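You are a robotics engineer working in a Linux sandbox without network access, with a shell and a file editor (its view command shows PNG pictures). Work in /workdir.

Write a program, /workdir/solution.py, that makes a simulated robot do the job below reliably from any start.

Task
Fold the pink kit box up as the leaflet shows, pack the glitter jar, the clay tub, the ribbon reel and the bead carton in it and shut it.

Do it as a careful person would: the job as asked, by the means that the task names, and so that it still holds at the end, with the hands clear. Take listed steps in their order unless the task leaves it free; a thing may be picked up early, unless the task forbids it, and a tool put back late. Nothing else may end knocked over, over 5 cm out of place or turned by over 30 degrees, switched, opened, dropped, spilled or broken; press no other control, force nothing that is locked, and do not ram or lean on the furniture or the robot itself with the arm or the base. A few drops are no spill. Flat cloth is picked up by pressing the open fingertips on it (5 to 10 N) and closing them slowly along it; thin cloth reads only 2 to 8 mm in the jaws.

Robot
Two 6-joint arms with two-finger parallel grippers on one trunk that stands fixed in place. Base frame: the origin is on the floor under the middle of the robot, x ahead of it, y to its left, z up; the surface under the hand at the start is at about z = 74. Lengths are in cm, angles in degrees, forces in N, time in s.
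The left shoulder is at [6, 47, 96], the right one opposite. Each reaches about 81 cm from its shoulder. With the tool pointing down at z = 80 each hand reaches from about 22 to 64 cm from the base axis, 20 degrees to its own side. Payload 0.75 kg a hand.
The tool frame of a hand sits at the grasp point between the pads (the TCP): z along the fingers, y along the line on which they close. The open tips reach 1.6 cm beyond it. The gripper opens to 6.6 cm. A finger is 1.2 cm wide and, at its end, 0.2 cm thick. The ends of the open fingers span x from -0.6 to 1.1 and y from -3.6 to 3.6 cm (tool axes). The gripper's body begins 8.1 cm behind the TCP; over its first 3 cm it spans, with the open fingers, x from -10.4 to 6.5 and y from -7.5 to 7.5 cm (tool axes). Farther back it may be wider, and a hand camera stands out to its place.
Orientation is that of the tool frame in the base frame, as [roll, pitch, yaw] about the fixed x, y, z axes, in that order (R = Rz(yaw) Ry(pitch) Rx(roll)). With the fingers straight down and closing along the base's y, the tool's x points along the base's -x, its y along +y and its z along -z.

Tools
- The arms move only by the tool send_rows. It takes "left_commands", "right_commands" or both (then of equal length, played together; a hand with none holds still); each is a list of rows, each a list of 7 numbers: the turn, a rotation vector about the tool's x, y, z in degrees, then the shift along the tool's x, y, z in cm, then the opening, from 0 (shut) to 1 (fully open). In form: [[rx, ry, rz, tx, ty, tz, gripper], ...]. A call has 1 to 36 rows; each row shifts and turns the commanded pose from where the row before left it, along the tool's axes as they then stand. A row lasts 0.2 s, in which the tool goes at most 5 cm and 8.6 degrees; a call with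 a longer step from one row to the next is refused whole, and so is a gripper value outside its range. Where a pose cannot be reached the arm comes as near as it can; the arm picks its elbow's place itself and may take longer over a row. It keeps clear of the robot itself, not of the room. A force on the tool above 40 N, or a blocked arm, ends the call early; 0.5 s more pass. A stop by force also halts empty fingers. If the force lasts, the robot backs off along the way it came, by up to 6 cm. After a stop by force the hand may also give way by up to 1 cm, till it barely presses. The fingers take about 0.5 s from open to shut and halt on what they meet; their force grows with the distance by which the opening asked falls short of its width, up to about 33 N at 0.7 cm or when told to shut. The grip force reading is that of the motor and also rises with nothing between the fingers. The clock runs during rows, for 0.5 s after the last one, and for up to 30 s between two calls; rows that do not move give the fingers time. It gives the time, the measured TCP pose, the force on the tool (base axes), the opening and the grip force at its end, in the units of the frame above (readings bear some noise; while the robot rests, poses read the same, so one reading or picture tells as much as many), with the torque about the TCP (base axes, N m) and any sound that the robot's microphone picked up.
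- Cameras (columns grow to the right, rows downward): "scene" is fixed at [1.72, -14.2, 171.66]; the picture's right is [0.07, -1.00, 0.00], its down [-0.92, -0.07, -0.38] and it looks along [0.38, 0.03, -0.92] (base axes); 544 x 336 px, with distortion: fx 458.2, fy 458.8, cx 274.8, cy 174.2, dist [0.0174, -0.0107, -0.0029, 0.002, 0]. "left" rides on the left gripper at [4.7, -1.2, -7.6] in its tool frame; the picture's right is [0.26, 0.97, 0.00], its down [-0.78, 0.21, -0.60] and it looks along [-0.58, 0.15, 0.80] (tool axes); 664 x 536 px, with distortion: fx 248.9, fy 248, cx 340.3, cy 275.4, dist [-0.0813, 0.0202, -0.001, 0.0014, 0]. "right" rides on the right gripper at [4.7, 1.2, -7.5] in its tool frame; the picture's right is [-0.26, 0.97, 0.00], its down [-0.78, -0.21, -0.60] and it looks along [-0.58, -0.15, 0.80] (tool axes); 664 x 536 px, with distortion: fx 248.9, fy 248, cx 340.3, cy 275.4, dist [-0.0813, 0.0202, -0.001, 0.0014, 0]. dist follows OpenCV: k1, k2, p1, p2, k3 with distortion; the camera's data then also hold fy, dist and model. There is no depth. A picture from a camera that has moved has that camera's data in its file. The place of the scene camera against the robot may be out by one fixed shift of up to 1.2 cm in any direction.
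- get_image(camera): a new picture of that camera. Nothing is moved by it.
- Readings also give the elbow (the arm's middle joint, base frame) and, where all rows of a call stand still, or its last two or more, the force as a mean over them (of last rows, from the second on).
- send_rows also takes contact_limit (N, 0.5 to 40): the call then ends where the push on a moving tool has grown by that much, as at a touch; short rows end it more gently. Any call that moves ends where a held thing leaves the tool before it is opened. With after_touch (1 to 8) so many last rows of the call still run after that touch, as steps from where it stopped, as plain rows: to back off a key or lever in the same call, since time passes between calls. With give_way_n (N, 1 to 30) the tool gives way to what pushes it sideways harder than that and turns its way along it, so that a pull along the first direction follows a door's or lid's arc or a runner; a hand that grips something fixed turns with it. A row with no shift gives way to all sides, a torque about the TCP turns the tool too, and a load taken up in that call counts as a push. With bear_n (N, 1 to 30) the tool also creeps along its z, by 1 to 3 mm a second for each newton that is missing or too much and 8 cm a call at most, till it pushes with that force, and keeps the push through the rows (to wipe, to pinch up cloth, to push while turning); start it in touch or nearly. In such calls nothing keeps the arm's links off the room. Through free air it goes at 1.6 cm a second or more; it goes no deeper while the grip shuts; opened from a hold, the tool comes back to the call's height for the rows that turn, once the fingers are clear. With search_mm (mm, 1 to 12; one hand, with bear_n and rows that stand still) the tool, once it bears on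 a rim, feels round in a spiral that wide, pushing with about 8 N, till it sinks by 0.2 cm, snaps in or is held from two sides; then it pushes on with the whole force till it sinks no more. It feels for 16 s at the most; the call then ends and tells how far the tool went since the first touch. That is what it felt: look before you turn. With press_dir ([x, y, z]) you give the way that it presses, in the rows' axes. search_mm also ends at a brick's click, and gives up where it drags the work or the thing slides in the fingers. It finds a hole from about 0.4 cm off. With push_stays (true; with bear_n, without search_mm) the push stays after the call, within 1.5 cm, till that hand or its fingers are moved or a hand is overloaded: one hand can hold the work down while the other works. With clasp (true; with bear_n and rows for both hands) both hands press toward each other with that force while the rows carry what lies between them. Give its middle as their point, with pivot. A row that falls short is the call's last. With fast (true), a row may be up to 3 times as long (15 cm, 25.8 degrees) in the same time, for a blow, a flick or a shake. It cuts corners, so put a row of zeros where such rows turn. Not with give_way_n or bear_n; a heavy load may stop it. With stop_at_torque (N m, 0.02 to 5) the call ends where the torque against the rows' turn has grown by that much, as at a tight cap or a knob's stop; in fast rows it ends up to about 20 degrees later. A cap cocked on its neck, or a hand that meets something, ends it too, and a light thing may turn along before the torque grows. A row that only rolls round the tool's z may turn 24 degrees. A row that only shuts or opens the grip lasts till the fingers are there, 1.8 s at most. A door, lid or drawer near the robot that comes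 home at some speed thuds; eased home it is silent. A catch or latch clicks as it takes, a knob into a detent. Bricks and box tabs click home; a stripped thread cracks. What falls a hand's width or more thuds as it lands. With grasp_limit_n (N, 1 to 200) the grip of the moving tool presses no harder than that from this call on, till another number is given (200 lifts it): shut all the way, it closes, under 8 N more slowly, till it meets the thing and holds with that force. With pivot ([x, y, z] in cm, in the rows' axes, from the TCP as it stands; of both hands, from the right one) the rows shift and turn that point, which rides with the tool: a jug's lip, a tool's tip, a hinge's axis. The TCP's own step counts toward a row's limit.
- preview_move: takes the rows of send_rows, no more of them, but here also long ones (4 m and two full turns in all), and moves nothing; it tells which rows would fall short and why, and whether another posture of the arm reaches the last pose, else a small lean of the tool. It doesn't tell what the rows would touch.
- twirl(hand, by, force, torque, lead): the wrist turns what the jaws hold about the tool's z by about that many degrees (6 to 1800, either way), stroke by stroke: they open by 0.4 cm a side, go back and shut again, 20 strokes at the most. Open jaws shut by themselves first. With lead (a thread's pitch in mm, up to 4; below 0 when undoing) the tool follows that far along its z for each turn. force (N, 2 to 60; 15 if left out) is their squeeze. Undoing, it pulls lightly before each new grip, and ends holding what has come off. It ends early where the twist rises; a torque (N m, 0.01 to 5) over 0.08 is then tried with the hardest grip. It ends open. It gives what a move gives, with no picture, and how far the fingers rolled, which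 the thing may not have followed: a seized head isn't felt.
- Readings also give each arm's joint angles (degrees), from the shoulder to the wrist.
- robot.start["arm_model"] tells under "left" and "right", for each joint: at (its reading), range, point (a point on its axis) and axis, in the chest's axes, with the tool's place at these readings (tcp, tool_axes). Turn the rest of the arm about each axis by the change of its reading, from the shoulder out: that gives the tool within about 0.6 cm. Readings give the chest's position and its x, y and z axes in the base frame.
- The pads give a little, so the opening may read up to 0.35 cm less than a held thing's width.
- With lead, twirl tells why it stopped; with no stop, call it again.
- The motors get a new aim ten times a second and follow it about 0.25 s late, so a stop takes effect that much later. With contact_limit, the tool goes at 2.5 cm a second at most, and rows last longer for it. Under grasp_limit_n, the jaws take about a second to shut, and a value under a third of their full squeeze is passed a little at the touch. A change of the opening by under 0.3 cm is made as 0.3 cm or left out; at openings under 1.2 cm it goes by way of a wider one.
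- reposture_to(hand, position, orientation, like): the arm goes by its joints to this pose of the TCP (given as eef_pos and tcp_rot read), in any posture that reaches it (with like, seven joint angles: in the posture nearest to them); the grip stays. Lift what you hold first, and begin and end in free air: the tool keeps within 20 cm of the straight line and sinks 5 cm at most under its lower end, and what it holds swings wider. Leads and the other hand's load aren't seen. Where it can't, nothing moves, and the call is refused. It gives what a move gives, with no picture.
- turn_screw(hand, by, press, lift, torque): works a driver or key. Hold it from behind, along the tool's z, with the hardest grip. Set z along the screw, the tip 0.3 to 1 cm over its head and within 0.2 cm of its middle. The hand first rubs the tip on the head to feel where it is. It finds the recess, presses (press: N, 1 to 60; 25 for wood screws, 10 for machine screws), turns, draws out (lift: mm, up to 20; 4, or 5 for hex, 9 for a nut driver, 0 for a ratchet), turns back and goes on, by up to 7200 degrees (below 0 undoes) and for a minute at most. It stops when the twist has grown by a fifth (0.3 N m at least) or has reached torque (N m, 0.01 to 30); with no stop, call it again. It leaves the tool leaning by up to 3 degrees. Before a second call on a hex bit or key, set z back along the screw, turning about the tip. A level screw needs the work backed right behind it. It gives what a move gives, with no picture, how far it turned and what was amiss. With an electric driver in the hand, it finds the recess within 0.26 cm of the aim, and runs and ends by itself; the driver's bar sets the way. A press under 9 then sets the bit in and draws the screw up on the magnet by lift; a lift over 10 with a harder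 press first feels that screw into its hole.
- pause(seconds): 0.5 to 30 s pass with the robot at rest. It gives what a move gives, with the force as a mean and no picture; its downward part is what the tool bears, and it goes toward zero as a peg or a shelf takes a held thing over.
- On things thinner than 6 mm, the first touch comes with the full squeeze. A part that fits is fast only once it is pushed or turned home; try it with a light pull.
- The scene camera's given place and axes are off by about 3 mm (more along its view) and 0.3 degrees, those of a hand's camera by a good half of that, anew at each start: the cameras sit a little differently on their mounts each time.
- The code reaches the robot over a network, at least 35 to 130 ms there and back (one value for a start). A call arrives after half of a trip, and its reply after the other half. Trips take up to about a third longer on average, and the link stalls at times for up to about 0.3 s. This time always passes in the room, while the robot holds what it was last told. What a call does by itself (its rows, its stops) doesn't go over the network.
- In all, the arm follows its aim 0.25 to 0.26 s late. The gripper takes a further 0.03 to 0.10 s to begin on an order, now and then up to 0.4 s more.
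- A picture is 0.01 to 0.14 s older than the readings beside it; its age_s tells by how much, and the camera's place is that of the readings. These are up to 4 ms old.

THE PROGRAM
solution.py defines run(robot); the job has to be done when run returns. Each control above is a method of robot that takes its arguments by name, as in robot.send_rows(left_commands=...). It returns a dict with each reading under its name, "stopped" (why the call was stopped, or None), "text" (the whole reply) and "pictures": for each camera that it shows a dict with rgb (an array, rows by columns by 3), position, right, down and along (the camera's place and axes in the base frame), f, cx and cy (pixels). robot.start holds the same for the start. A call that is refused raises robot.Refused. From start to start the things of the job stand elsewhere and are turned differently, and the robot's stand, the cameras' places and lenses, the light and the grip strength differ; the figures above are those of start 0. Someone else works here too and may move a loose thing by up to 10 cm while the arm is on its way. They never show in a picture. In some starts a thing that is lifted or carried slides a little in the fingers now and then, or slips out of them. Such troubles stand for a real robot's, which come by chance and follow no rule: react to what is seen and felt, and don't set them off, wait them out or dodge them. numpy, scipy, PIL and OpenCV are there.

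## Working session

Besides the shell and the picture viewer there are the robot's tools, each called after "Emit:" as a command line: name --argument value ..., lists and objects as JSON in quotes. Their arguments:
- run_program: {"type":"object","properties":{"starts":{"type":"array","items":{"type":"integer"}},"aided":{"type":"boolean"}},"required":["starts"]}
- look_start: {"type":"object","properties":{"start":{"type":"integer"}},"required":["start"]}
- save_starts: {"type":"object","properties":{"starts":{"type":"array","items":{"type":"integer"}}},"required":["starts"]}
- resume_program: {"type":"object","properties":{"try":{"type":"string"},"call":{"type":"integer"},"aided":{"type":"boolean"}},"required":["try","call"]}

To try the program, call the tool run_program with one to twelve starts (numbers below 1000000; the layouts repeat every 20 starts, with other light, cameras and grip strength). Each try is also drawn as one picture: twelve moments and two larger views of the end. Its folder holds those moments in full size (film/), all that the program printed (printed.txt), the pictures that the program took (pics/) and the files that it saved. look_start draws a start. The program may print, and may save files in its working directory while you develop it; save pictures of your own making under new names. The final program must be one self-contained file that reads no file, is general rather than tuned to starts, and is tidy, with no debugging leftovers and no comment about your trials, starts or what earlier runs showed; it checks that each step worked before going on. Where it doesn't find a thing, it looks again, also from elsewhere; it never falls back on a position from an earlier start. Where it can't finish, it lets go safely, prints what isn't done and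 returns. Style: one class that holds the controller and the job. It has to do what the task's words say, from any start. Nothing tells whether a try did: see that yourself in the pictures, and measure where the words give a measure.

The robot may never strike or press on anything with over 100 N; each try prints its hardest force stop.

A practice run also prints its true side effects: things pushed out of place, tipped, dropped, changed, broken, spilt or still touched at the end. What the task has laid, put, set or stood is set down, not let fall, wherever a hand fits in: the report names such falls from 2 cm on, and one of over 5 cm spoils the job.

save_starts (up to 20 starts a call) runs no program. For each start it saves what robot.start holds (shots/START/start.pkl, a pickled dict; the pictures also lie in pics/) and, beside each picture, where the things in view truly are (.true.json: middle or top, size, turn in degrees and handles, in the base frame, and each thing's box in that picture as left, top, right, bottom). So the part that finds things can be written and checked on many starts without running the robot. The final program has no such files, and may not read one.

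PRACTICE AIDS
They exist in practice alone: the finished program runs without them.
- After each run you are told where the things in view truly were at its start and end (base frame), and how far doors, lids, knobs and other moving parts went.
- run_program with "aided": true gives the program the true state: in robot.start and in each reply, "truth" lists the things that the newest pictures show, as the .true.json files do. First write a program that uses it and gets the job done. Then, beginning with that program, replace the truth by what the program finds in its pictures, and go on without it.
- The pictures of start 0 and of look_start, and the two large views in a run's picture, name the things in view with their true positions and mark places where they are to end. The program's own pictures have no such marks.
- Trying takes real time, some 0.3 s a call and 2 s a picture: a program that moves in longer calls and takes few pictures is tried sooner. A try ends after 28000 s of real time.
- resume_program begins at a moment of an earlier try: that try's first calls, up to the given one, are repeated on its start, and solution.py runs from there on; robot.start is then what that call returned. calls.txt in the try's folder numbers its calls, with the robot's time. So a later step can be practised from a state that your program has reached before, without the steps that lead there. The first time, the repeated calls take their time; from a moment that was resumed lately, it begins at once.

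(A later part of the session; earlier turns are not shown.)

```bash
cd /workdir; cat new/c_see.py
```

```text
    # ---------------------------------------------------------------- the box as a chain of panels

    def hangs_on(self, panel, crease):
        return panel == crease or panel != "base" and self.hangs_on(CREASES[panel][0], crease)

    def frame(self, panel, angles=None):
        """Rotation and shift that take a panel from the flat blank to where it is."""
        if panel == "base":
            return self.axes, self.origin
        parent, point, out, _ = CREASES[panel]
        rot, shift = self.frame(parent, angles)
        angle = (angles or {}).get(panel, self.angle[panel])
        point, step = vec(*point, 0), turn(vec(out[1], -out[0], 0) * angle)
        return rot @ step, shift + rot @ (point - step @ point)

    def spot(self, panel, x, y, z=0.0, angles=None):
        rot, shift = self.frame(panel, angles)
        return rot @ vec(x, y, z) + shift

    def crease(self, panel, along=0.0):
        """A point of a panel's crease, the way the flat panel points, and the way it folds."""
        parent, point, out, _ = CREASES[panel]
        rot, shift = self.frame(parent)
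        point = vec(*point, 0) + along * vec(abs(out[1]), abs(out[0]), 0)
        return rot @ point + shift, rot @ vec(*out, 0), rot[:, 2]

    def card(self, panels=PANELS, angles=None, edges=False):
        """Points spread over some panels, or along their edges."""
        frames = [self.frame(panel, angles) for panel in panels]
        return np.vstack([(RIMS[panel][0][::3] if edges else FACES[panel]) @ rot.T + shift
                          for panel, (rot, shift) in zip(panels, frames)])

    def where(self):
        return vec(*self.origin[:2], turn_of(self.axes)[2])

    def put(self, place):
        """Take the box to stand at (x, y, yaw)."""
        self.origin, self.axes = vec(place[0], place[1], TABLE + HALF), turn([0, 0, place[2]])

    def depth(self, eye, ways):
        """How far along each ray the nearest card lies."""
        nearest = np.full(len(ways), np.inf)
        for number, panel in enumerate(PANELS, 1):
            rot, shift = self.frame(panel)
            start, way = (eye - shift) @ rot, ways @ rot
            reach = (np.sign(start[2]) * HALF - start[2]) / (way[:, 2] + 1e-12)
            hit = (reach > 0) & (reach < nearest) & (panel_at(start + reach[:, None] * way) == number)
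            nearest[hit] = reach[hit]
        return nearest

    # ---------------------------------------------------------------- pictures

    def camera_pose(self, view, offset=None, mount=None):
        """The true place and axes of a hand's camera when it took a picture."""
        hand = view["camera"]
        mount = self.mount[hand] if mount is None else mount
        pos, rot = self.forward(hand, view["joints"] + (self.offset[hand] if offset is None else offset))
        return pos + rot @ (view["seat"][0] + mount[:3]), rot @ turn(mount[3:]) @ view["seat"][1]

    def view_of(self, camera, picture):
        """A picture, white balanced, with its maps of pink card and its camera's pose."""
        rgb = cv2.GaussianBlur(picture["rgb"].astype(np.float32), (0, 0), 0.7) + 1
        if camera not in self.white:
            pixels = rgb[::4, ::4].reshape(-1, 3)
            pixels = pixels[(pixels[:, 1] > 70) & (pixels.max(1) < 245)]
            tints = pixels / pixels[:, 1:2]
            white = np.median(tints, 0)
            for _ in range(4):
                off = np.linalg.norm(tints - white, axis=1)
                white = np.median(tints[off <= np.quantile(off, 0.4)], 0)
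            self.white[camera] = white.astype(np.float32)
        rgb = rgb / self.white[camera]
        red, green, blue = rgb.transpose(2, 0, 1)
        pink = red - green - 0.8 * np.maximum(green - blue, 0) - np.maximum(blue - red, 0)
        light = rgb.mean(2)
        lit = light > 62
        view = dict(camera=camera, rgb=rgb, pink=pink, light=light,
                    vote=np.where(pink > tinge(light), 1.0, -1.0 * lit),
                    pos=np.array(picture["position"], float),
                    rot=nearest_rotation(np.c_[picture["right"], picture["down"], picture["along"]]),
                    focal=vec(picture["f"], picture.get("fy", picture["f"])), middle=vec(picture["cx"], picture["cy"]),
                    dist=np.array(picture.get("dist", np.zeros(5)), float))
        if camera in HANDS:
            pos, rot = self.read_pose(camera)
            view.update(joints=self.motor[camera], seat=((view["pos"] - pos) @ rot, rot.T @ view["rot"]))
            self.seat[camera] = view["seat"]
            view["pos"], view["rot"] = self.camera_pose(view)
        return view

    def snap(self, camera):
        return self.view_of(camera, self.robot.get_image(camera=camera)["pictures"][camera])

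    # ---------------------------------------------------------------- finding and following the box

    def search(self, views, reach, swing):
        """Shift and turn the box to where most of it falls on pink."""
        for step in (1.5, 0.5):
            points = self.card()[::2] - self.origin
            shifts, yaws = np.arange(-reach, reach + 0.01, step), np.arange(-swing, swing + 0.01, step * 3)
            shifts = np.array(list(product(shifts, shifts, [0])))
            scores = np.array([sum(sample(view["vote"], project(view, points @ turn(UP * yaw).T + self.origin + shifts[:, None]), 0)
                                   .sum(1) for view in views) for yaw in yaws])
            scores = scores - 0.2 * np.linalg.norm(shifts, axis=1) - 0.05 * abs(yaws)[:, None]
            k, i = np.unravel_index(scores.argmax(), scores.shape)
            self.put(self.where() + (*shifts[i, :2], yaws[k]))
            reach, swing = 1.5, 4.5

    def scan(self, views, panel, low, high):
        """Set a crease to the angle at which the box covers the most pink and its edges lie on seen ones."""
        angles, expected = np.arange(low, high + 0.1, 3.0), self.angle[panel]
        scores, own = -0.15 * abs(angles - expected), self.carries[list(CREASES).index(panel)]
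        for view in views:
            pixels = np.argwhere(view["vote"][::5, ::5] != 0)[:, ::-1] * 5
            ways, votes = rays(view, pixels), view["vote"][pixels[:, 1], pixels[:, 0]]
            near = np.linalg.norm(np.cross(unit(ways), self.crease(panel)[0] - view["pos"]), axis=1) < 27
            for k, self.angle[panel] in enumerate(angles):
                _, panels, _, miss = self.edges(view, 3)
                scores[k] += 0.5 * votes[near][np.isfinite(self.depth(view["pos"], ways[near]))].sum()
                scores[k] += np.nan_to_num(np.maximum(1.2 - abs(miss[own[panels]]) / 3, 0), nan=-0.3).sum()
        self.angle[panel] = angles[scores.argmax()]

    def edges(self, view, reach):
        """Edges of the card that a view should show: points, panels, normals per pixel, and the pixels by which they miss."""
        parts = []
        for number, panel in enumerate(PANELS):
            rot, shift = self.frame(panel)
            points, ways, cut = RIMS[panel]
            facing = np.sign((view["pos"] - shift) @ rot[:, 2])
            parts.append(((points + UP * facing * HALF) @ rot.T + shift, ways @ rot.T, np.cross(UP, ways) @ rot.T,
                          np.outer(cut, -2 * HALF * facing * rot[:, 2]), np.full(len(cut), number)))
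        points, ways, outward, thickness, panels = (np.concatenate(part) for part in zip(*parts))
        sight = points - view["pos"]
        pixel = np.linalg.norm(sight, axis=1, keepdims=True) / view["focal"][0]
        normal = unit(np.cross(ways, sight))
        normal *= np.sign((normal * outward).sum(1, keepdims=True))
        hidden = self.depth(view["pos"], sight - 0.1 * outward) < 1 - 0.5 / np.linalg.norm(sight, axis=1)
        inside, outside = (self.depth(view["pos"], sight + normal * pixel * k) for k in (-3, 3.5))
        strip = (thickness * normal).sum(1) / pixel[:, 0] > 1.5
        keep = ~hidden & np.isfinite(inside) & (np.isinf(outside) | strip & (outside > 1))
        points, panels, normal, pixel, open_ = points[keep], panels[keep], normal[keep], pixel[keep], np.isinf(outside[keep])
        steps = np.arange(-reach - 5, reach + 5.01, 0.5)
        line = project(view, points[:, None] + (normal * pixel)[:, None] * steps[:, None])
        pink, light = sample(view["pink"], line), sample(view["light"], line)
        lit = np.fmax(light[:, 16:-4], light[:, 20:]) > 62
        fall = np.nan_to_num((pink[:, 8:-12] - pink[:, 12:-8]) / np.clip(light[:, 6:-14], 80, 130)) * lit
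        card = pink > tinge(light)
        fall *= card[:, 6:-14] & ~(card[:, 16:-4] & open_[:, None])
        best = np.clip((fall * (1 - 0.3 * abs(steps[10:-10]) / reach)).argmax(1), 1, fall.shape[1] - 2)
        before, peak, after = (fall[np.arange(len(best)), best + k] for k in (-1, 0, 1))
        miss = steps[10:-10][best] + 0.25 * (before - after) / np.minimum(before - 2 * peak + after, -1e-6)
        miss[(peak < 0.09) | (peak < before) | (peak < after)] = np.nan
        shown = lit[:, lit.shape[1] // 2] & (light[:, light.shape[1] // 2 - 6] > 45)
        keep = shown | np.isfinite(miss)
        return points[keep], panels[keep], (normal / pixel)[keep], miss[keep]

    def fit(self, views, shift, hinges, wobble=(0.12, 0.25), reaches=(10, 6, 4, 3), without=()):
        """Adjust the box's place, its creases and the cameras to the edges seen; the numbers say how loose each is.

        Gives the share of the expected edges that match, their count, and the covariance of all that was adjusted.
        """
        count = len(CREASES)
        loose = np.r_[shift, shift, 3 * shift, [hinges.get(panel, 0.01) for panel in CREASES],
                      np.tile(np.repeat(wobble, 3), len(views))]
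        moved = np.zeros(len(loose))
        for reach in reaches:
            rows, misses = [], []
            for k, view in enumerate(views):
                points, panels, normals, miss = self.edges(view, reach)
                row = np.zeros((len(points), len(loose)))
                row[:, :2], row[:, 2] = normals[:, :2], np.radians(np.cross(points - self.origin, normals)[:, 2])
                for j, panel in enumerate(CREASES):
                    pivot, out, up = self.crease(panel)
                    row[:, 3 + j] = np.radians(np.cross(points - pivot, normals) @ np.cross(out, up)) * self.carries[j, panels]
                row[:, 3 + count + 6 * k:][:, :6] = -np.c_[normals, np.radians(np.cross(points - view["pos"], normals))]
                used = ~self.carries[[panel in without for panel in CREASES]].any(0)[panels]
                rows.append(row[used])
                misses.append(miss[used])
            rows, misses = np.vstack(rows), np.concatenate(misses)
            expected, found = len(misses), np.isfinite(misses)
            rows, misses, step = rows[found], misses[found], np.zeros(len(loose))
            for scale in (reach / 2, reach / 3, reach / 4, reach / 5):
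                weights = 1 / (1 + ((misses - rows @ step) / scale) ** 2) / (reach / 3) ** 2
                covariance = np.linalg.inv(rows.T * weights @ rows + np.diag(loose ** -2))
                step = covariance @ (rows.T @ (weights * misses) - moved / loose ** 2)
            moved += step
            self.put(self.where() + step[:3])
            for panel, change in zip(CREASES, step[3:]):
                self.angle[panel] += change
            for view, change in zip(views, step[3 + count:].reshape(-1, 6)):
                view["pos"], view["rot"] = view["pos"] + change[:3], turn(change[3:]) @ view["rot"]
        matched = (abs(misses - rows @ step) < 1.5).sum()
        return matched / max(expected, 1), matched, covariance

    # ---------------------------------------------------------------- calibration on the flat blank

    def sighting(self, view):
        """A hand camera's pose against the flat blank, with its weights; None if the picture does not tell."""
        place = self.where()
        self.search([view], 4.5, 9)
        share, count, covariance = self.fit([view], 1e-3, {}, (3, 5), (16, 10, 6, 4, 3, 3))
        spread = 4 * covariance[-6:, -6:] + np.diag(np.repeat([0.05, 0.12], 3) ** 2)
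        view.update(against=((view["pos"] - self.origin) @ self.axes, self.axes.T @ view["rot"]),
                    weights=np.linalg.cholesky(np.linalg.inv(spread)).T)
        self.put(place)
        return view if share > 0.6 and count > 90 else None

    def adjust(self, views):
        """Find the joint offsets, the cameras' seats and the blank's place that agree with the sightings; gives their misfits."""
        def misfits(x):
            self.put(x[:3])
            rows = []
            for view in views:
                own = x[3:].reshape(2, 12)[HANDS.index(view["camera"])]
                pos, rot = self.camera_pose(view, own[:6], own[6:])
                rows.append(view["weights"] @ np.r_[self.origin + self.axes @ view["against"][0] - pos,
                                                    turn_of(self.axes @ view["against"][1] @ rot.T)])
            return np.array(rows)

        loose = np.tile(np.repeat([1.5, 1.5, 0.1, 0.15], 3), 2)
        first = np.r_[self.where(), *(np.r_[self.offset[hand], self.mount[hand]] for hand in HANDS)]
        best = least_squares(lambda x: np.r_[misfits(x).ravel(), x[3:] / loose], first, loss="soft_l1", f_scale=2.0).x
        for hand, own in zip(HANDS, best[3:].reshape(2, 12)):
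            self.offset[hand], self.mount[hand] = own[:6], own[6:]
            self.aim[hand] = self.pose(hand)
        return np.sqrt((misfits(best) ** 2).mean(1))

    def calibration_poses(self, hand):
        """Poses that show the blank to a hand's camera, with the joints as different as may be."""
        side, choices = (-1 if hand == "left" else 1), []
        for aside, ahead, roll in product((0, 20, 40), (-15, 0, 15), range(-120, 121, 40)):
            target = self.spot("base", 0, 2 if hand == "left" else -6)
            pose = self.eye(hand, target, 24 + aside / 8, (side * aside, ahead, 0), roll)
            q = self.posture(hand, *pose[:2])
            if q is not None and self.ease(hand, [pose], q) > 6 and self.room([pose]) > 4:
                choices.append((q, pose))
        chosen = [min(choices, key=lambda c: abs(c[0] - self.motor[hand]).max())]
        while len(chosen) < 7:
            chosen.append(max(choices, key=lambda c: min(np.linalg.norm((c[0] - q) * (1, 1, 1, 1, 1, 0.5)) for q, _ in chosen)))
        return [pose for _, pose in sorted(chosen, key=lambda c: c[0][5])]

    def calibrate(self):
        """Find the blank, learn from it where the hands truly are, and find what stands around it."""
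        views = {camera: self.view_of(camera, picture) for camera, picture in self.robot.start["pictures"].items()}
        self.put((38, -16, 0))
        self.search([views["right"], views["scene"]], 16.5, 58.5)
        self.find_leaflet([views["right"], views["scene"]])
        for _ in range(3):
            seen = []
            for hand in HANDS[::-1]:
                self.park(HANDS[hand == "left"])
                for pose in self.calibration_poses(hand):
                    self.travel(hand, *pose)
                    seen += filter(None, [self.sighting(self.snap(hand))])
            misfits = self.adjust(seen) if seen else []
            seen = [view for view, misfit in zip(seen, misfits) if misfit < 2.5]
            if all(sum(view["camera"] == hand for view in seen) >= 5 for hand in HANDS):
                break
            self.park("left")
            self.search([self.snap("right"), self.snap("scene")], 16.5, 58.5)
        else:
            raise Unfinished("the flat box could not be made out")
        self.adjust(seen)
        self.nearest = min(self.origin[0], max(self.origin[0] - 11, STAND[0] + 11))
        self.park("left")
        for view in seen + [views["right"], views["left"]]:
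            view["pos"], view["rot"] = self.camera_pose(view)
        self.find_leaflet(seen + [views["right"]])
        self.find_board(seen + [views["right"], views["left"]])
        self.find_goods()
        self.survey()

    # ---------------------------------------------------------------- what stands around the box

    def find_leaflet(self, views):
        """The leaflet's foot is the straight step from grey table to white paper beyond the box."""
        lines = np.array(list(product(self.origin[0] + np.arange(12, 36, 0.5), np.arange(-0.3, 0.31, 0.03))))
        along = np.arange(-14, 14.1, 1.0)
        points = np.stack(np.broadcast_arrays(lines[:, :1] + lines[:, 1:] * along, self.origin[1] + along, TABLE), -1)
        score = 0
        for view in views:
            light = np.where(view["vote"] < 0, view["light"], np.nan)
            near, far = (sample(light, project(view, points + (k, 0, 0))) for k in (-0.7, 0.7))
            score = score + np.nan_to_num(np.clip(far / near - 1, -0.1, 0.2) * (near > 75)).sum(1)
        x, slope = lines[np.argmax(score)]
        self.leaflet = vec(x, self.origin[1], TABLE), unit(unit([-1, slope, 0]) + 0.45 * UP)

    def find_board(self, views):
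        """The goods' board is the patch that most views show as wood."""
        xs, ys = np.meshgrid(np.arange(12, 62, 0.4), np.arange(-15, 42, 0.4))
        points, votes = np.stack([xs, ys, np.full_like(xs, BOARD)], -1), 0
        for view in views:
            hue, saturation, _ = cv2.cvtColor(view["rgb"], cv2.COLOR_RGB2HSV).transpose(2, 0, 1)
            wood = (abs(hue - 36) < 14) & (saturation > 0.2)
            votes = votes + sample((view["light"] > 62) * (1.0 * wood - (saturation < 0.15)), project(view, points), 0)
        patch = cv2.morphologyEx((votes > 0.4).astype(np.uint8), cv2.MORPH_OPEN, np.ones((3, 3), np.uint8))
        count, labels, stats, _ = cv2.connectedComponentsWithStats(patch)
        if count < 2:
            raise Unfinished("the board with the goods was not found")
        patch = points[labels == 1 + stats[1:, cv2.CC_STAT_AREA].argmax()]
        self.board = cv2.boxPoints(cv2.minAreaRect(patch[:, :2].astype(np.float32)))

    def level_at(self, point):
        """The height of what a thing stands on there."""
        if cv2.pointPolygonTest(self.board, tuple(map(float, point[:2])), False) > 0:
            return BOARD
        return TABLE + 2 * HALF * (panel_at((point - self.origin) @ self.axes) == 1)

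    def spot_good(self, view, name):
        """Where a view shows one of the goods: the middle of its foot and its yaw, or None."""
        length, width, height, own_hue, least, _ = GOODS[name]
        hue, saturation, value = cv2.cvtColor(view["rgb"], cv2.COLOR_RGB2HSV).transpose(2, 0, 1)
        mask = ((abs(hue - own_hue) < 18) & (saturation > least) & (value > 70)).astype(np.uint8)
        mask = cv2.morphologyEx(cv2.morphologyEx(mask, cv2.MORPH_OPEN, np.ones((2, 2), np.uint8)), cv2.MORPH_CLOSE, np.ones((5, 5), np.uint8))
        best = (1.0, None)
        for contour in cv2.findContours(mask, cv2.RETR_EXTERNAL, cv2.CHAIN_APPROX_NONE)[0]:
            pixels = cv2.convexHull(contour).reshape(-1, 2)
            level = self.level_at(on_level(view, pixels, BOARD + height).mean(0))
            points = on_level(view, pixels, level + height)
            # The far rim of the top bounds the patch, whether or not the thing's side has the same colour.
            away = unit((points.mean(0) - view["pos"]) * (1, 1, 0))
            slant = np.linalg.norm((points.mean(0) - view["pos"])[:2]) / (view["pos"][2] - level - height)
            middle, size, yaw = cv2.minAreaRect(points[:, :2].astype(np.float32))
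            yaw += 90 * (size[1] > size[0])
            reach = length / 2 if length == width else abs(away @ turn(UP * yaw)) @ (length / 2, width / 2, 0)
            foot = vec(*middle, level)
            foot += away * np.clip((points @ away).max() - reach - foot @ away, 0, slant * height / 2)
            misfit = max(length - max(size), width - min(size), max(size) - length - slant * height, min(size) - width - slant * height)
            on_table = foot[0] > STAND[0] - 4 and (foot - self.leaflet[0]) @ self.leaflet[1] > 0 and -45 < foot[1] < 50
            if on_table and misfit < best[0]:
                best = misfit, (foot, yaw)
        return best[1]

    def find_goods(self):
        """Look for the goods: in the box with the right hand's camera, then with the left's over the board and around."""
        board, view = vec(*self.board.mean(0), BOARD), self.snap("right")
        seen = {name: self.spot_good(view, name) for name in GOODS}
        found = {name: spot for name, spot in seen.items() if spot and np.linalg.norm(spot[0] - self.origin) < 11}
        for target, distance, lean in ((board, 28, 0), (self.origin, 30, 10), (board, 28, 25), (board + (0, 10, 0), 36, 0),
                                       ((board + self.origin) / 2 + (8, 0, 0), 36, 0), ((board + self.origin) / 2 - (8, 0, 0), 36, 0)):
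            if len(found) < len(GOODS):
                self.park("right")
                self.hover("left", target, distance, lean)
                view = self.snap("left")
                found.update({name: spot for name in GOODS.keys() - found.keys() if (spot := self.spot_good(view, name))})
        if len(found) < len(GOODS):
            raise Unfinished("not found: " + ", ".join(sorted(GOODS.keys() - found.keys())))
        self.goods = found
        self.obstacles = self.things_around([name for name in GOODS if abs(self.in_box(name)).max() > 8])

    def things_around(self, names):
        """Points on the rims of the board and of some goods."""
        points = [vec(*a + s * (b - a), BOARD) for a, b in zip(self.board, np.roll(self.board, 1, 0)) for s in np.arange(0, 1, 0.06)]
        for name in names:
            (foot, yaw), (length, width, height) = self.goods[name], GOODS[name][:3]
            for way in map(cs, range(0, 360, 15 if length != width else 30)):
                way = way if length == width else way / abs(way).max()
                points.append(foot + turn(UP * yaw) @ vec(*way * (length / 2, width / 2), height))
        return np.array(points)

    # ---------------------------------------------------------------- looking

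    def eye(self, hand, target, distance, lean=(0, 0, 0), roll=0):
        """The pose from which a hand's camera has a point in clear view."""
        rot = turn(lean) @ DOWN @ turn(UP * roll)
        return target - rot @ (self.seat[hand][0] + distance * GAZE), rot, SPAN

    def hover(self, hand, target, distance, lean=0):
        """Bring a hand's camera over a point, leaning toward its own side no more than it has to."""
        side, things = (-1 if hand == "left" else 1), np.vstack([self.obstacles, self.card(edges=True)]) + 2 * UP
        self.travel(hand, *self.best_path(hand, lambda o: [self.eye(hand, target, distance + o[0], (side * o[1], 8, 0))],
                                          product((0, 5, 10), range(lean, 50, 8)), things=things)[0])

    def park(self, hand):
        """Send a hand to its own side, from where it still sees the box."""
        side = -1 if hand == "left" else 1
        pos, rot = vec(29, self.origin[1] - side * 33, 99 + side * 4), turn([side * 25, 0, 0]) @ DOWN
        if np.linalg.norm(self.aim[hand][0] - pos) > 4 or np.linalg.norm(turn_of(self.aim[hand][1].T @ rot)) > 5:
            self.travel(hand, pos, rot, SPAN)

    def look(self, loose=None, guesses=(), hands=HANDS):
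        """Bring the box's place and creases up to date.

        loose gives the ranges of the creases that may have changed much, guesses some other angles that they may have come to.
        """
        loose, views = loose or {}, [self.snap(hand) for hand in hands]
        place, angles, best = self.where(), self.angle, (0, 0)
        hinges = {panel: 8 if panel in loose else 1.5 for panel in CREASES if panel in loose or angles[panel] > 3}
        for reach in (0, 3, 12):
            for guess in ({}, *guesses):
                self.put(place)
                self.angle, fresh = {**angles, **guess}, [dict(view) for view in views]
                if reach:
                    self.search(fresh, reach, 4.5 * reach)
                self.fit(fresh, 1.5, {}, reaches=(14, 8), without=loose)
                for panel, (low, high) in loose.items():
                    self.scan(fresh, panel, low, high)
                share, count, _ = self.fit(fresh, 1.0, hinges, reaches=(7, 5, 3, 3))
                best = max(best, (count, share, self.where(), self.angle), key=lambda entry: entry[0] * entry[1])
            if best[0] > 100 and best[1] > 0.7:
                break
        self.match = best[:2]
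        good = best[0] > 60 and best[1] > 0.5
        self.put(best[2] if good else place)
        self.angle = best[3] if good else angles
        return good

    def survey(self, loose=None, guesses=()):
        """Look at the box from above with the right hand, and from elsewhere if that does not tell."""
        self.park("left")
        middle = self.card().mean(0)
        for by, distance, lean in ((0, 28, 0), (0, 38, 16), (8, 38, 0), (-8, 38, 0)):
            self.hover("right", middle + (by, 0, 0), distance, lean)
            if self.look(loose, guesses):
                return
        raise Unfinished("the box could not be made out")
```

```bash
cd /workdir; sed -n 1,340p new/d_steps.py
```

```text
    # ---------------------------------------------------------------- putting the box where the hands can work on it

    def clearance(self):
        """How far the box is from all that it must not touch."""
        points = self.card(edges=True)
        apart = np.maximum(points[:, None] - self.obstacles, (-np.inf, -np.inf, 0))
        return min(np.linalg.norm(apart, axis=2).min() - 1.0, ((points - self.leaflet[0]) @ self.leaflet[1]).min() - 2.5,
                   np.maximum(points[:, 0] - STAND[0] - 1, TABLE + 2 - points[:, 2]).min())

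    def place_for(self, plan, usual):
        """The place nearest to a usual one at which a plan has slack; None if the box is best left where it is."""
        here, best, hopeless = self.where(), (-np.inf, None), []
        grid = np.array(list(product(np.arange(np.ceil(self.nearest), 48, 1.5), np.arange(-29, 0, 1.5), range(-42, 43, 6))))
        weights, tried = vec(1, 1, 0.2), 0
        for place in [None, *grid[np.argsort(np.linalg.norm((grid - usual) * weights, axis=1))]]:
            if place is not None and any(np.linalg.norm((place - other) * weights) < reach for other, reach in hopeless):
                continue
            self.put(here if place is None else place)
            self.slack, tried = min(AMPLE, self.clearance() + 1), tried + 0.02
            if place is not None and self.slack < 1:
                continue
            try:
                plan()
            except Unfinished:
                self.slack = min(self.slack, -1)
            merit, tried = self.slack + (0.45 if place is None else -tried / 200), tried + 1
            best = max(best, (merit, place), key=lambda entry: entry[0])
            hopeless.append((here if place is None else place, np.clip(2.5 - 2 * self.slack, 1.6, 3.5)))
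            if merit > 0.9 or tried > 60:
                break
        self.put(here)
        return best[1]

    def arrange(self, plan, usual):
        """Move the box till a plan fits, and give that plan."""
        for _ in range(3):
            place = self.place_for(plan, usual)
            if place is None or np.linalg.norm((place - self.where()) * (1, 1, 0.2)) < 0.8:
                break
            self.slide_box(place)
            self.survey()
        return plan()

    def along_route(self, place, pose):
        """The poses that go with the box on its way to a place, round the board if that is in the way."""
        here = self.where()

        def route(detour, measure):
            results = []
            for s in np.linspace(0, 1, 7):
                self.put(here + s * (place - here) - (0, detour * np.sin(np.pi * s), 0))
                results.append(measure())
            self.put(here)
            return results

        return route(max((0, 2, 4), key=lambda detour: min(0, *route(detour, self.clearance)[1:-1]) - 0.01 * detour), pose)

    def front_hold(self, along, lean, flip):
        """The left hand's pose round the double front wall."""
        _, y, z = self.axes.T
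        rot = turn(-y * lean) @ tool_axes(-z, y * flip)
        return self.spot("base", along, 7.32, 1.7) - rot[:, 2] * TIP, rot, 0.0

    def side_hold(self, along, lean, flip, sign=1):
        """The right hand's pose round a raised side."""
        panel = "side+" if sign > 0 else "side-"
        x, _, z = self.frame(panel)[0].T
        rot = tool_axes(turn(z * lean * sign) @ x * -sign, z * flip)
        return self.spot(panel, 10.76 * sign, along) - rot[:, 2] * TIP, rot, 0.0

    def take_hold(self, hand, stop, press=0):
        """Come down over a wall and clamp it."""
        pos, rot, _ = stop
        self.approach(hand, [(pos + 5 * UP, rot, 3.2), (pos, rot, 3.2)])
        self.clamp(hand, 25, *((0.6, 1.3) if hand == "left" else (0.08, 0.6)))
        if press:
            self.move(hand, push=-press * UP)

    def leave_hold(self, hand):
        self.move(hand, opening=max(3.0, self.grip[hand]))
        self.shift(hand, 5 * UP)

    def slide_box(self, place):
        """Slide the box by one of its walls or, while it has none, with two finger ends pressed on its base."""
        def fingers(flip, y):
            return self.spot("base", 0, y, HALF + TIP), tool_axes(-UP, self.axes[:, 0] * flip), 6.0, -12 * UP

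        if self.locked():
            hand, pose, options = "left", self.front_hold, HOLDS
        elif self.angle["side+"] > 55:
            signs = (1, -1) if self.angle["side-"] > 55 else (1,)
            hand, pose, options = "right", self.side_hold, product((0, -3), (0, -15, -30), (1, -1), signs)
        else:
            hand, pose, options = "right", fingers, product((1, -1), (-3, -1))
        path = self.best_path(hand, lambda o: self.along_route(place, lambda: pose(*o)), options)
        self.park(HANDS[hand == "left"])
        if pose is fingers:
            pos, rot, opening, _ = path[0]
            self.approach(hand, [(pos + 4 * UP, rot, opening), (pos + 0.6 * UP, rot, opening), path[0]])
        else:
            self.take_hold(hand, path[0])
        self.play({hand: path[1:]}, step=1, swing=3)
        inside = {name: self.in_box(name) for name in GOODS if self.packed(name)}
        self.put(place)
        self.goods.update({name: (self.spot("base", *spot, HALF), self.goods[name][1]) for name, spot in inside.items()})
        self.leave_hold(hand)

    def plan_pin(self, hand, tips, force, others, leans=(20, 30, 40), things=None):
        """Stops that end with a hand's shut fingers pressing on one of some points, out of the other hand's way."""
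        def make(option):
            lean, tip, swivel, roll = option
            away = turn(UP * swivel * (1 if hand == "left" else -1)) @ unit((self.model[hand]["point"][1] - tips[tip]) * (1, 1, 0))
            rot = tool_axes(-UP * cs(lean)[0] - away * cs(lean)[1], away) @ turn(UP * roll)
            pos = tips[tip] - rot[:, 2] * TIP + UP * (0.6 * abs(rot[2, 0]) + 0.2 * abs(rot[2, 1]))
            return [(pos + 5 * UP, rot, 0.0), (pos + 0.6 * UP, rot, 0.0), (pos, rot, 0.0, -force * UP)]

        return self.best_path(hand, make, product(leans, range(len(tips)), (0, -30, -60), range(0, 360, 45)), others, things)

    def unpin(self, hand):
        self.shift(hand, -6 * self.aim[hand][1][:, 2] + 3 * UP)

    def repeat(self, task, done, act, loose, tries, guesses=()):
        """Do a step and look at what came of it, till it is done."""
        trouble = "it did not take"
        for attempt in range(tries):
            if done():
                return
            try:
                act(attempt)
            except Unfinished as reason:
                trouble = reason
                for hand in HANDS:
                    self.let_go(hand)
            self.survey(loose, guesses)
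        if not done():
            raise Unfinished(f"could not {task}: {trouble}")

    # ---------------------------------------------------------------- the sides

    def astride(self, panel, along, flip):
        """Poses across a crease, by the end of the inner finger: outward and up from the crease, leaning inward."""
        point, out, up = self.crease(panel, along)

        def at(x, z, lean, width, opening=None, press=0):
            rot = turn(np.cross(out, up) * lean) @ tool_axes(-up, out * flip)
            pos = point + out * x + up * z + rot @ vec(0, flip * width / 2, -TIP)
            return pos, rot, width if opening is None else opening, -up * press

        return at

    def prise(self, panel, attempt):
        """Get a first side off the table: one finger sinks into the slit beside its back ear, so the hand can roll it up."""
        hand, along, tilt = "right", (-8.8, -9.6)[attempt // 3 % 2], (0, 0.8, -0.8, 0, 1.6, -1.6)[attempt % 6]

        def plan():
            return self.choose(hand, lambda f: [self.astride(panel, along, f)(*s) for s in ((-0.65, 3, -7, 5.9), (0.3, 0, 44, 4))], (1, -1))

        flip = self.arrange(plan, (35, -14, 0))
        at, (point, out, _) = self.astride(panel, along, flip), self.crease(panel, along)

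        def outer(x, z, lean, width, opening=None, press=0, inward=0):
            pos, rot, opening, push = at(*vec(x, z) - width * cs(lean + tilt), lean + tilt, width, opening, press)
            return pos, rot, opening, push - out * inward

        def edge():
            pos, rot = self.pose(hand)
            return (pos + rot @ vec(0, flip * self.width(hand) / 2, TIP) - point) @ out

        self.approach(hand, [outer(4.95, 3, -3, 5.6)[:3], outer(4.95, 0.4, -3, 5.6)[:3]])
        self.move(hand, *outer(4.95, -HALF, -2.6, 5.6, press=8))
        self.move(hand, *outer(edge(), -HALF, -3, 4.9, 4.3, press=8), grasp_limit_n=5)
        self.move(hand, *outer(edge(), -HALF, -7, self.width(hand), press=5, inward=1.5))
        self.move(hand, *outer(edge(), -HALF, -7, 4.08, press=5, inward=1.5), grasp_limit_n=22)
        self.move(hand, *outer(edge(), -HALF, 0.7, 4.08, press=12, inward=2), swing=3)
        self.move(hand, *outer(edge(), -HALF, 0.7, 3.9, 3.1, press=12))
        if self.width(hand) < 3.6:
            raise Unfinished("the finger did not find the slit")
        slit = edge() - 4.0

        def rolled(angle, opening=3.1, press=10, lift=0):
            return at(slit + 0.3 * cs(angle)[1], lift - HALF + 0.3 * cs(angle)[1], angle, 4.0, opening, press)

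        self.play({hand: [rolled(angle) for angle in (11, 22, 33, 44)]}, swing=3)
        self.wait(5)
        self.move(hand, *rolled(20, press=2))
        self.play({hand: [rolled(20, 5.0, 0, 0.2), rolled(20, 5.0, 0, 1), rolled(8, 5.0, 0, 4)]})
        self.angle[panel] = 18.0

    def stroke(self, panel, top):
        """Bend a raised side farther: one finger holds the base down while the other draws the side's edge over."""
        hand, length, first = "right", CREASES[panel][3], self.angle[panel]

        def edge(angle):
            return length * cs(angle) + HALF * cs(angle - 90)

        inner, hook = vec(-min(6.05 - edge(first)[0], 4.7), HALF), edge(first)[1] + HALF
        bends, lean, unhooked = [], -3.0, None
        for angle in np.linspace(first, top, int((top - first) / 6) + 1):
            reach = edge(angle) - inner
            if unhooked is None and angle - lean > 58:
                unhooked = angle, lean
            if unhooked is None:
                lean = np.degrees(np.arctan2(reach[1], reach[0]) - np.arcsin(min(1, hook / np.linalg.norm(reach))))
            else:
                lean = np.interp(angle, [unhooked[0], max(unhooked[0] + 1, 115)], [unhooked[1], 32])
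            if lean > 38 or angle > 112 and inner[0] > -3 or angle > 140 and inner[0] > -4:
                break
            if angle - 90 < lean - 4.5:
                width = reach @ cs(lean) - 0.08 * reach @ cs(lean + 90)
            else:
                width = (HALF - inner @ cs(angle - 90)) / (cs(lean) @ cs(angle - 90))
            bends.append((*inner, lean, width, width - np.interp(angle, [20, 60], [0.5, 0.15]), 16))
            last = angle
        above = inner[0], 5.5, -3, SPAN

        def plan():
            return self.choose(hand, lambda f: [self.astride(panel, 0, f)(*s) for s in [above, (*inner, -3, SPAN)] + bends[::3] + bends[-1:]], (1, -1))

        flip = self.arrange(plan, (35, -14, 0) if panel == "side+" else (39, -14, -10))
        at = self.astride(panel, 0, flip)
        self.approach(hand, [at(*above)[:3], at(inner[0], 0.7, -3, SPAN)[:3], at(*inner, -3, SPAN, press=16)])
        path = [at(*bend) for bend in bends]
        self.move(hand, *path[0], step=0.1, grasp_limit_n=12)
        self.play({hand: path[1:]})
        self.wait(6)
        back = [(pos, rot, opening + 0.3, 0.6 * push) for pos, rot, opening, push in path[::-1][:int(0.6 * len(path)):2]]
        self.play({hand: back + [at(*inner, 10, 6.5, press=3), at(inner[0], 1, 8, 6.5), at(inner[0], 5.5, 3, 6.5)]})
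        self.angle[panel] = 0.63 * (last - 14)

    def hoist(self, panel, tips, top, usual):
        """Start a flat panel's crease: the left hand pins the panel, and the right turns the box up by its far side."""
        def raised(points, angle):
            pivot, out, up = self.crease(panel)
            spin = turn(np.cross(up, out) * angle)
            return (points - pivot + HALF * UP) @ spin.T + pivot - HALF * UP, spin

        def make(option):
            pos, rot, _ = self.side_hold(-4, *option)
            return [(point, spin @ rot, 0.0) for point, spin in (raised(pos, angle) for angle in np.linspace(0, top, 7))]

        def plan():
            path = self.best_path("right", make, product((-15, -30), (1, -1)))
            card, _ = raised(self.card([other for other in PANELS if not self.hangs_on(other, panel)]), top)
            things = np.vstack([self.obstacles, card[card[:, 2] > TABLE + 2.5]])
            return path, self.plan_pin("left", [self.spot(panel, *tip, HALF) for tip in tips], 13, path[::3], things=things)

        path, pin = self.arrange(plan, usual)
        self.park("right")
        self.approach("left", pin)
        self.take_hold("right", path[0])
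        self.play({"right": path[1:]}, swing=5)
        self.wait(5)
        self.play({"right": path[-2:2:-1]}, swing=5)
        self.unpin("left")
        self.play({"right": path[2::-1]}, swing=5)
        self.leave_hold("right")
        self.angle[panel] = 23.0

    def raise_side(self, panel):
        """Bend a side till it stays upright: leaning out, it would lift its ears into the way of the front wall."""
        top = 148.0

        def act(attempt):
            nonlocal top
            if self.angle[panel] > 9:
                self.stroke(panel, top)
                top = min(top + 4 * (self.angle[panel] > 82), 160)
            elif panel == "side-":
                self.hoist(panel, [(-9.9, 4.5)], 45, (39.5, -14, -10))
            else:
                self.prise(panel, attempt)

        self.repeat("raise a side", lambda: self.angle[panel] > 84, act, {panel: (0, 96), "wing" + panel[-1]: (0, 24)}, 20)

    # ---------------------------------------------------------------- the ears and the front wall

    def fold_ear(self, panel):
        """Take an ear by its faces and roll it in, far enough that it springs back to square."""
        side, sign = "side" + panel[-1], 1 if panel[-1] == "+" else -1
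        y = 11.65 if "front" in panel else -11.25

        def at(flip, angle, opening, lift=0, lead=0):
            rot, _ = self.frame(panel, {panel: max(angle, lead), side: 88})
            grip = tool_axes(-sign * rot[:, 0], rot[:, 2] * flip)
            return self.spot(panel, sign * (11.4 + lift), y, 0, {panel: angle, side: min(self.angle[side], 88)}) - grip[:, 2] * TIP, grip, opening

        def make(option):
            (flip, lead), first = option, self.angle[panel]
            opening = 2.6 + lead / 25
            return [at(flip, first, opening, 4, lead), at(flip, first, opening, 0, lead), at(flip, max(first, lead), opening)] + [
                at(flip, angle, 0.0) for angle in np.linspace(max(first, lead), 148, 10)[1:]]

        def plan():
            option = self.choose("right", make, list(product((1,) if panel == "front ear-" else (1, -1), (0, 15, 30))))
            tips = [self.spot("inner", x * sign, 16, HALF) for x in (-6, 0, 6)]
            return option, self.plan_pin("left", tips, 10, make(option)[1::2], (10, 20, 30))

        def act(_):
            option, pin = self.arrange(plan, (35, -14, -15) if panel == "front ear-" else (36, -15, -6))
            path, flip = make(option), option[0]
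            self.park("right")
            self.approach("left", pin)
            self.approach("right", path[:3])
            self.clamp("right", 15, 0.08, 0.6)
            self.play({"right": path[3:]}, swing=8)
            self.wait(7)
            self.play({"right": [at(flip, a, 0.0) for a in (134, 120, 105, 90)]}, swing=8)
            self.move("right", opening=2.0)
            self.move("right", *at(flip, 90, 2.0, 4))
            self.unpin("left")
            self.angle[panel] = 88.0

        self.repeat("fold an ear in", lambda: self.angle[panel] > 68, act, {panel: (0, 102)}, 4)

    def locked(self):
        return self.angle["front"] > 80 and self.angle["top"] + self.angle["inner"] > 160

    def roll_path(self, tilt, flip):
        """The left hand's way as its inner finger sweeps the front wall up, and the inner wall over the ears and down."""
        x, y, z = self.axes.T
        first, bent = self.angle["front"], self.angle["top"] + self.angle["inner"]

        def at(tip, lean, width, push=(0, 0)):
            rot = turn(-x * lean) @ turn(-y * tilt) @ tool_axes(-z, y * flip)
            pos = self.origin + y * tip[0] + z * (tip[1] + 0.6 * cs(tilt)[1]) + rot @ vec(0, flip * width / 2, -TIP)
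            return pos, rot, width, y * push[0] + z * push[1]

        def behind(wall, out=0.2, up=0.0, force=2):
            edge = (self.spot("inner", 0, 17.25, -HALF, {"front": wall}) - self.origin) @ self.axes
            return at((edge[1] + out, max(0.8, edge[2] - 2) + up), 25, 1.5, force * cs(wall + 90))

        def on(wall, bend, lean, width=None, push=(0, 0), up=0.0):
            corner = vec(7.65, 0) + 4.51 * cs(wall)
            tip = corner + 0.69 * cs(90 + min(bend, np.interp(bend, [90, 170], [65, 90]))) + 2.8 * cs(bend + 90) + HALF * cs(bend)
            width = width or (corner[0] + HALF - tip[0]) / cs(lean)[0] + np.interp(bend, [105, 150], [0.4, 0])
            return at(tip + (0.2 * (bend < 90), up), lean, width, push)

        if bent < 45:
            rise = [behind(first, 1.5, 6, 0), behind(first, 1.5, 0, 0)] + [behind(wall) for wall in np.linspace(first, 90, 8)]
```

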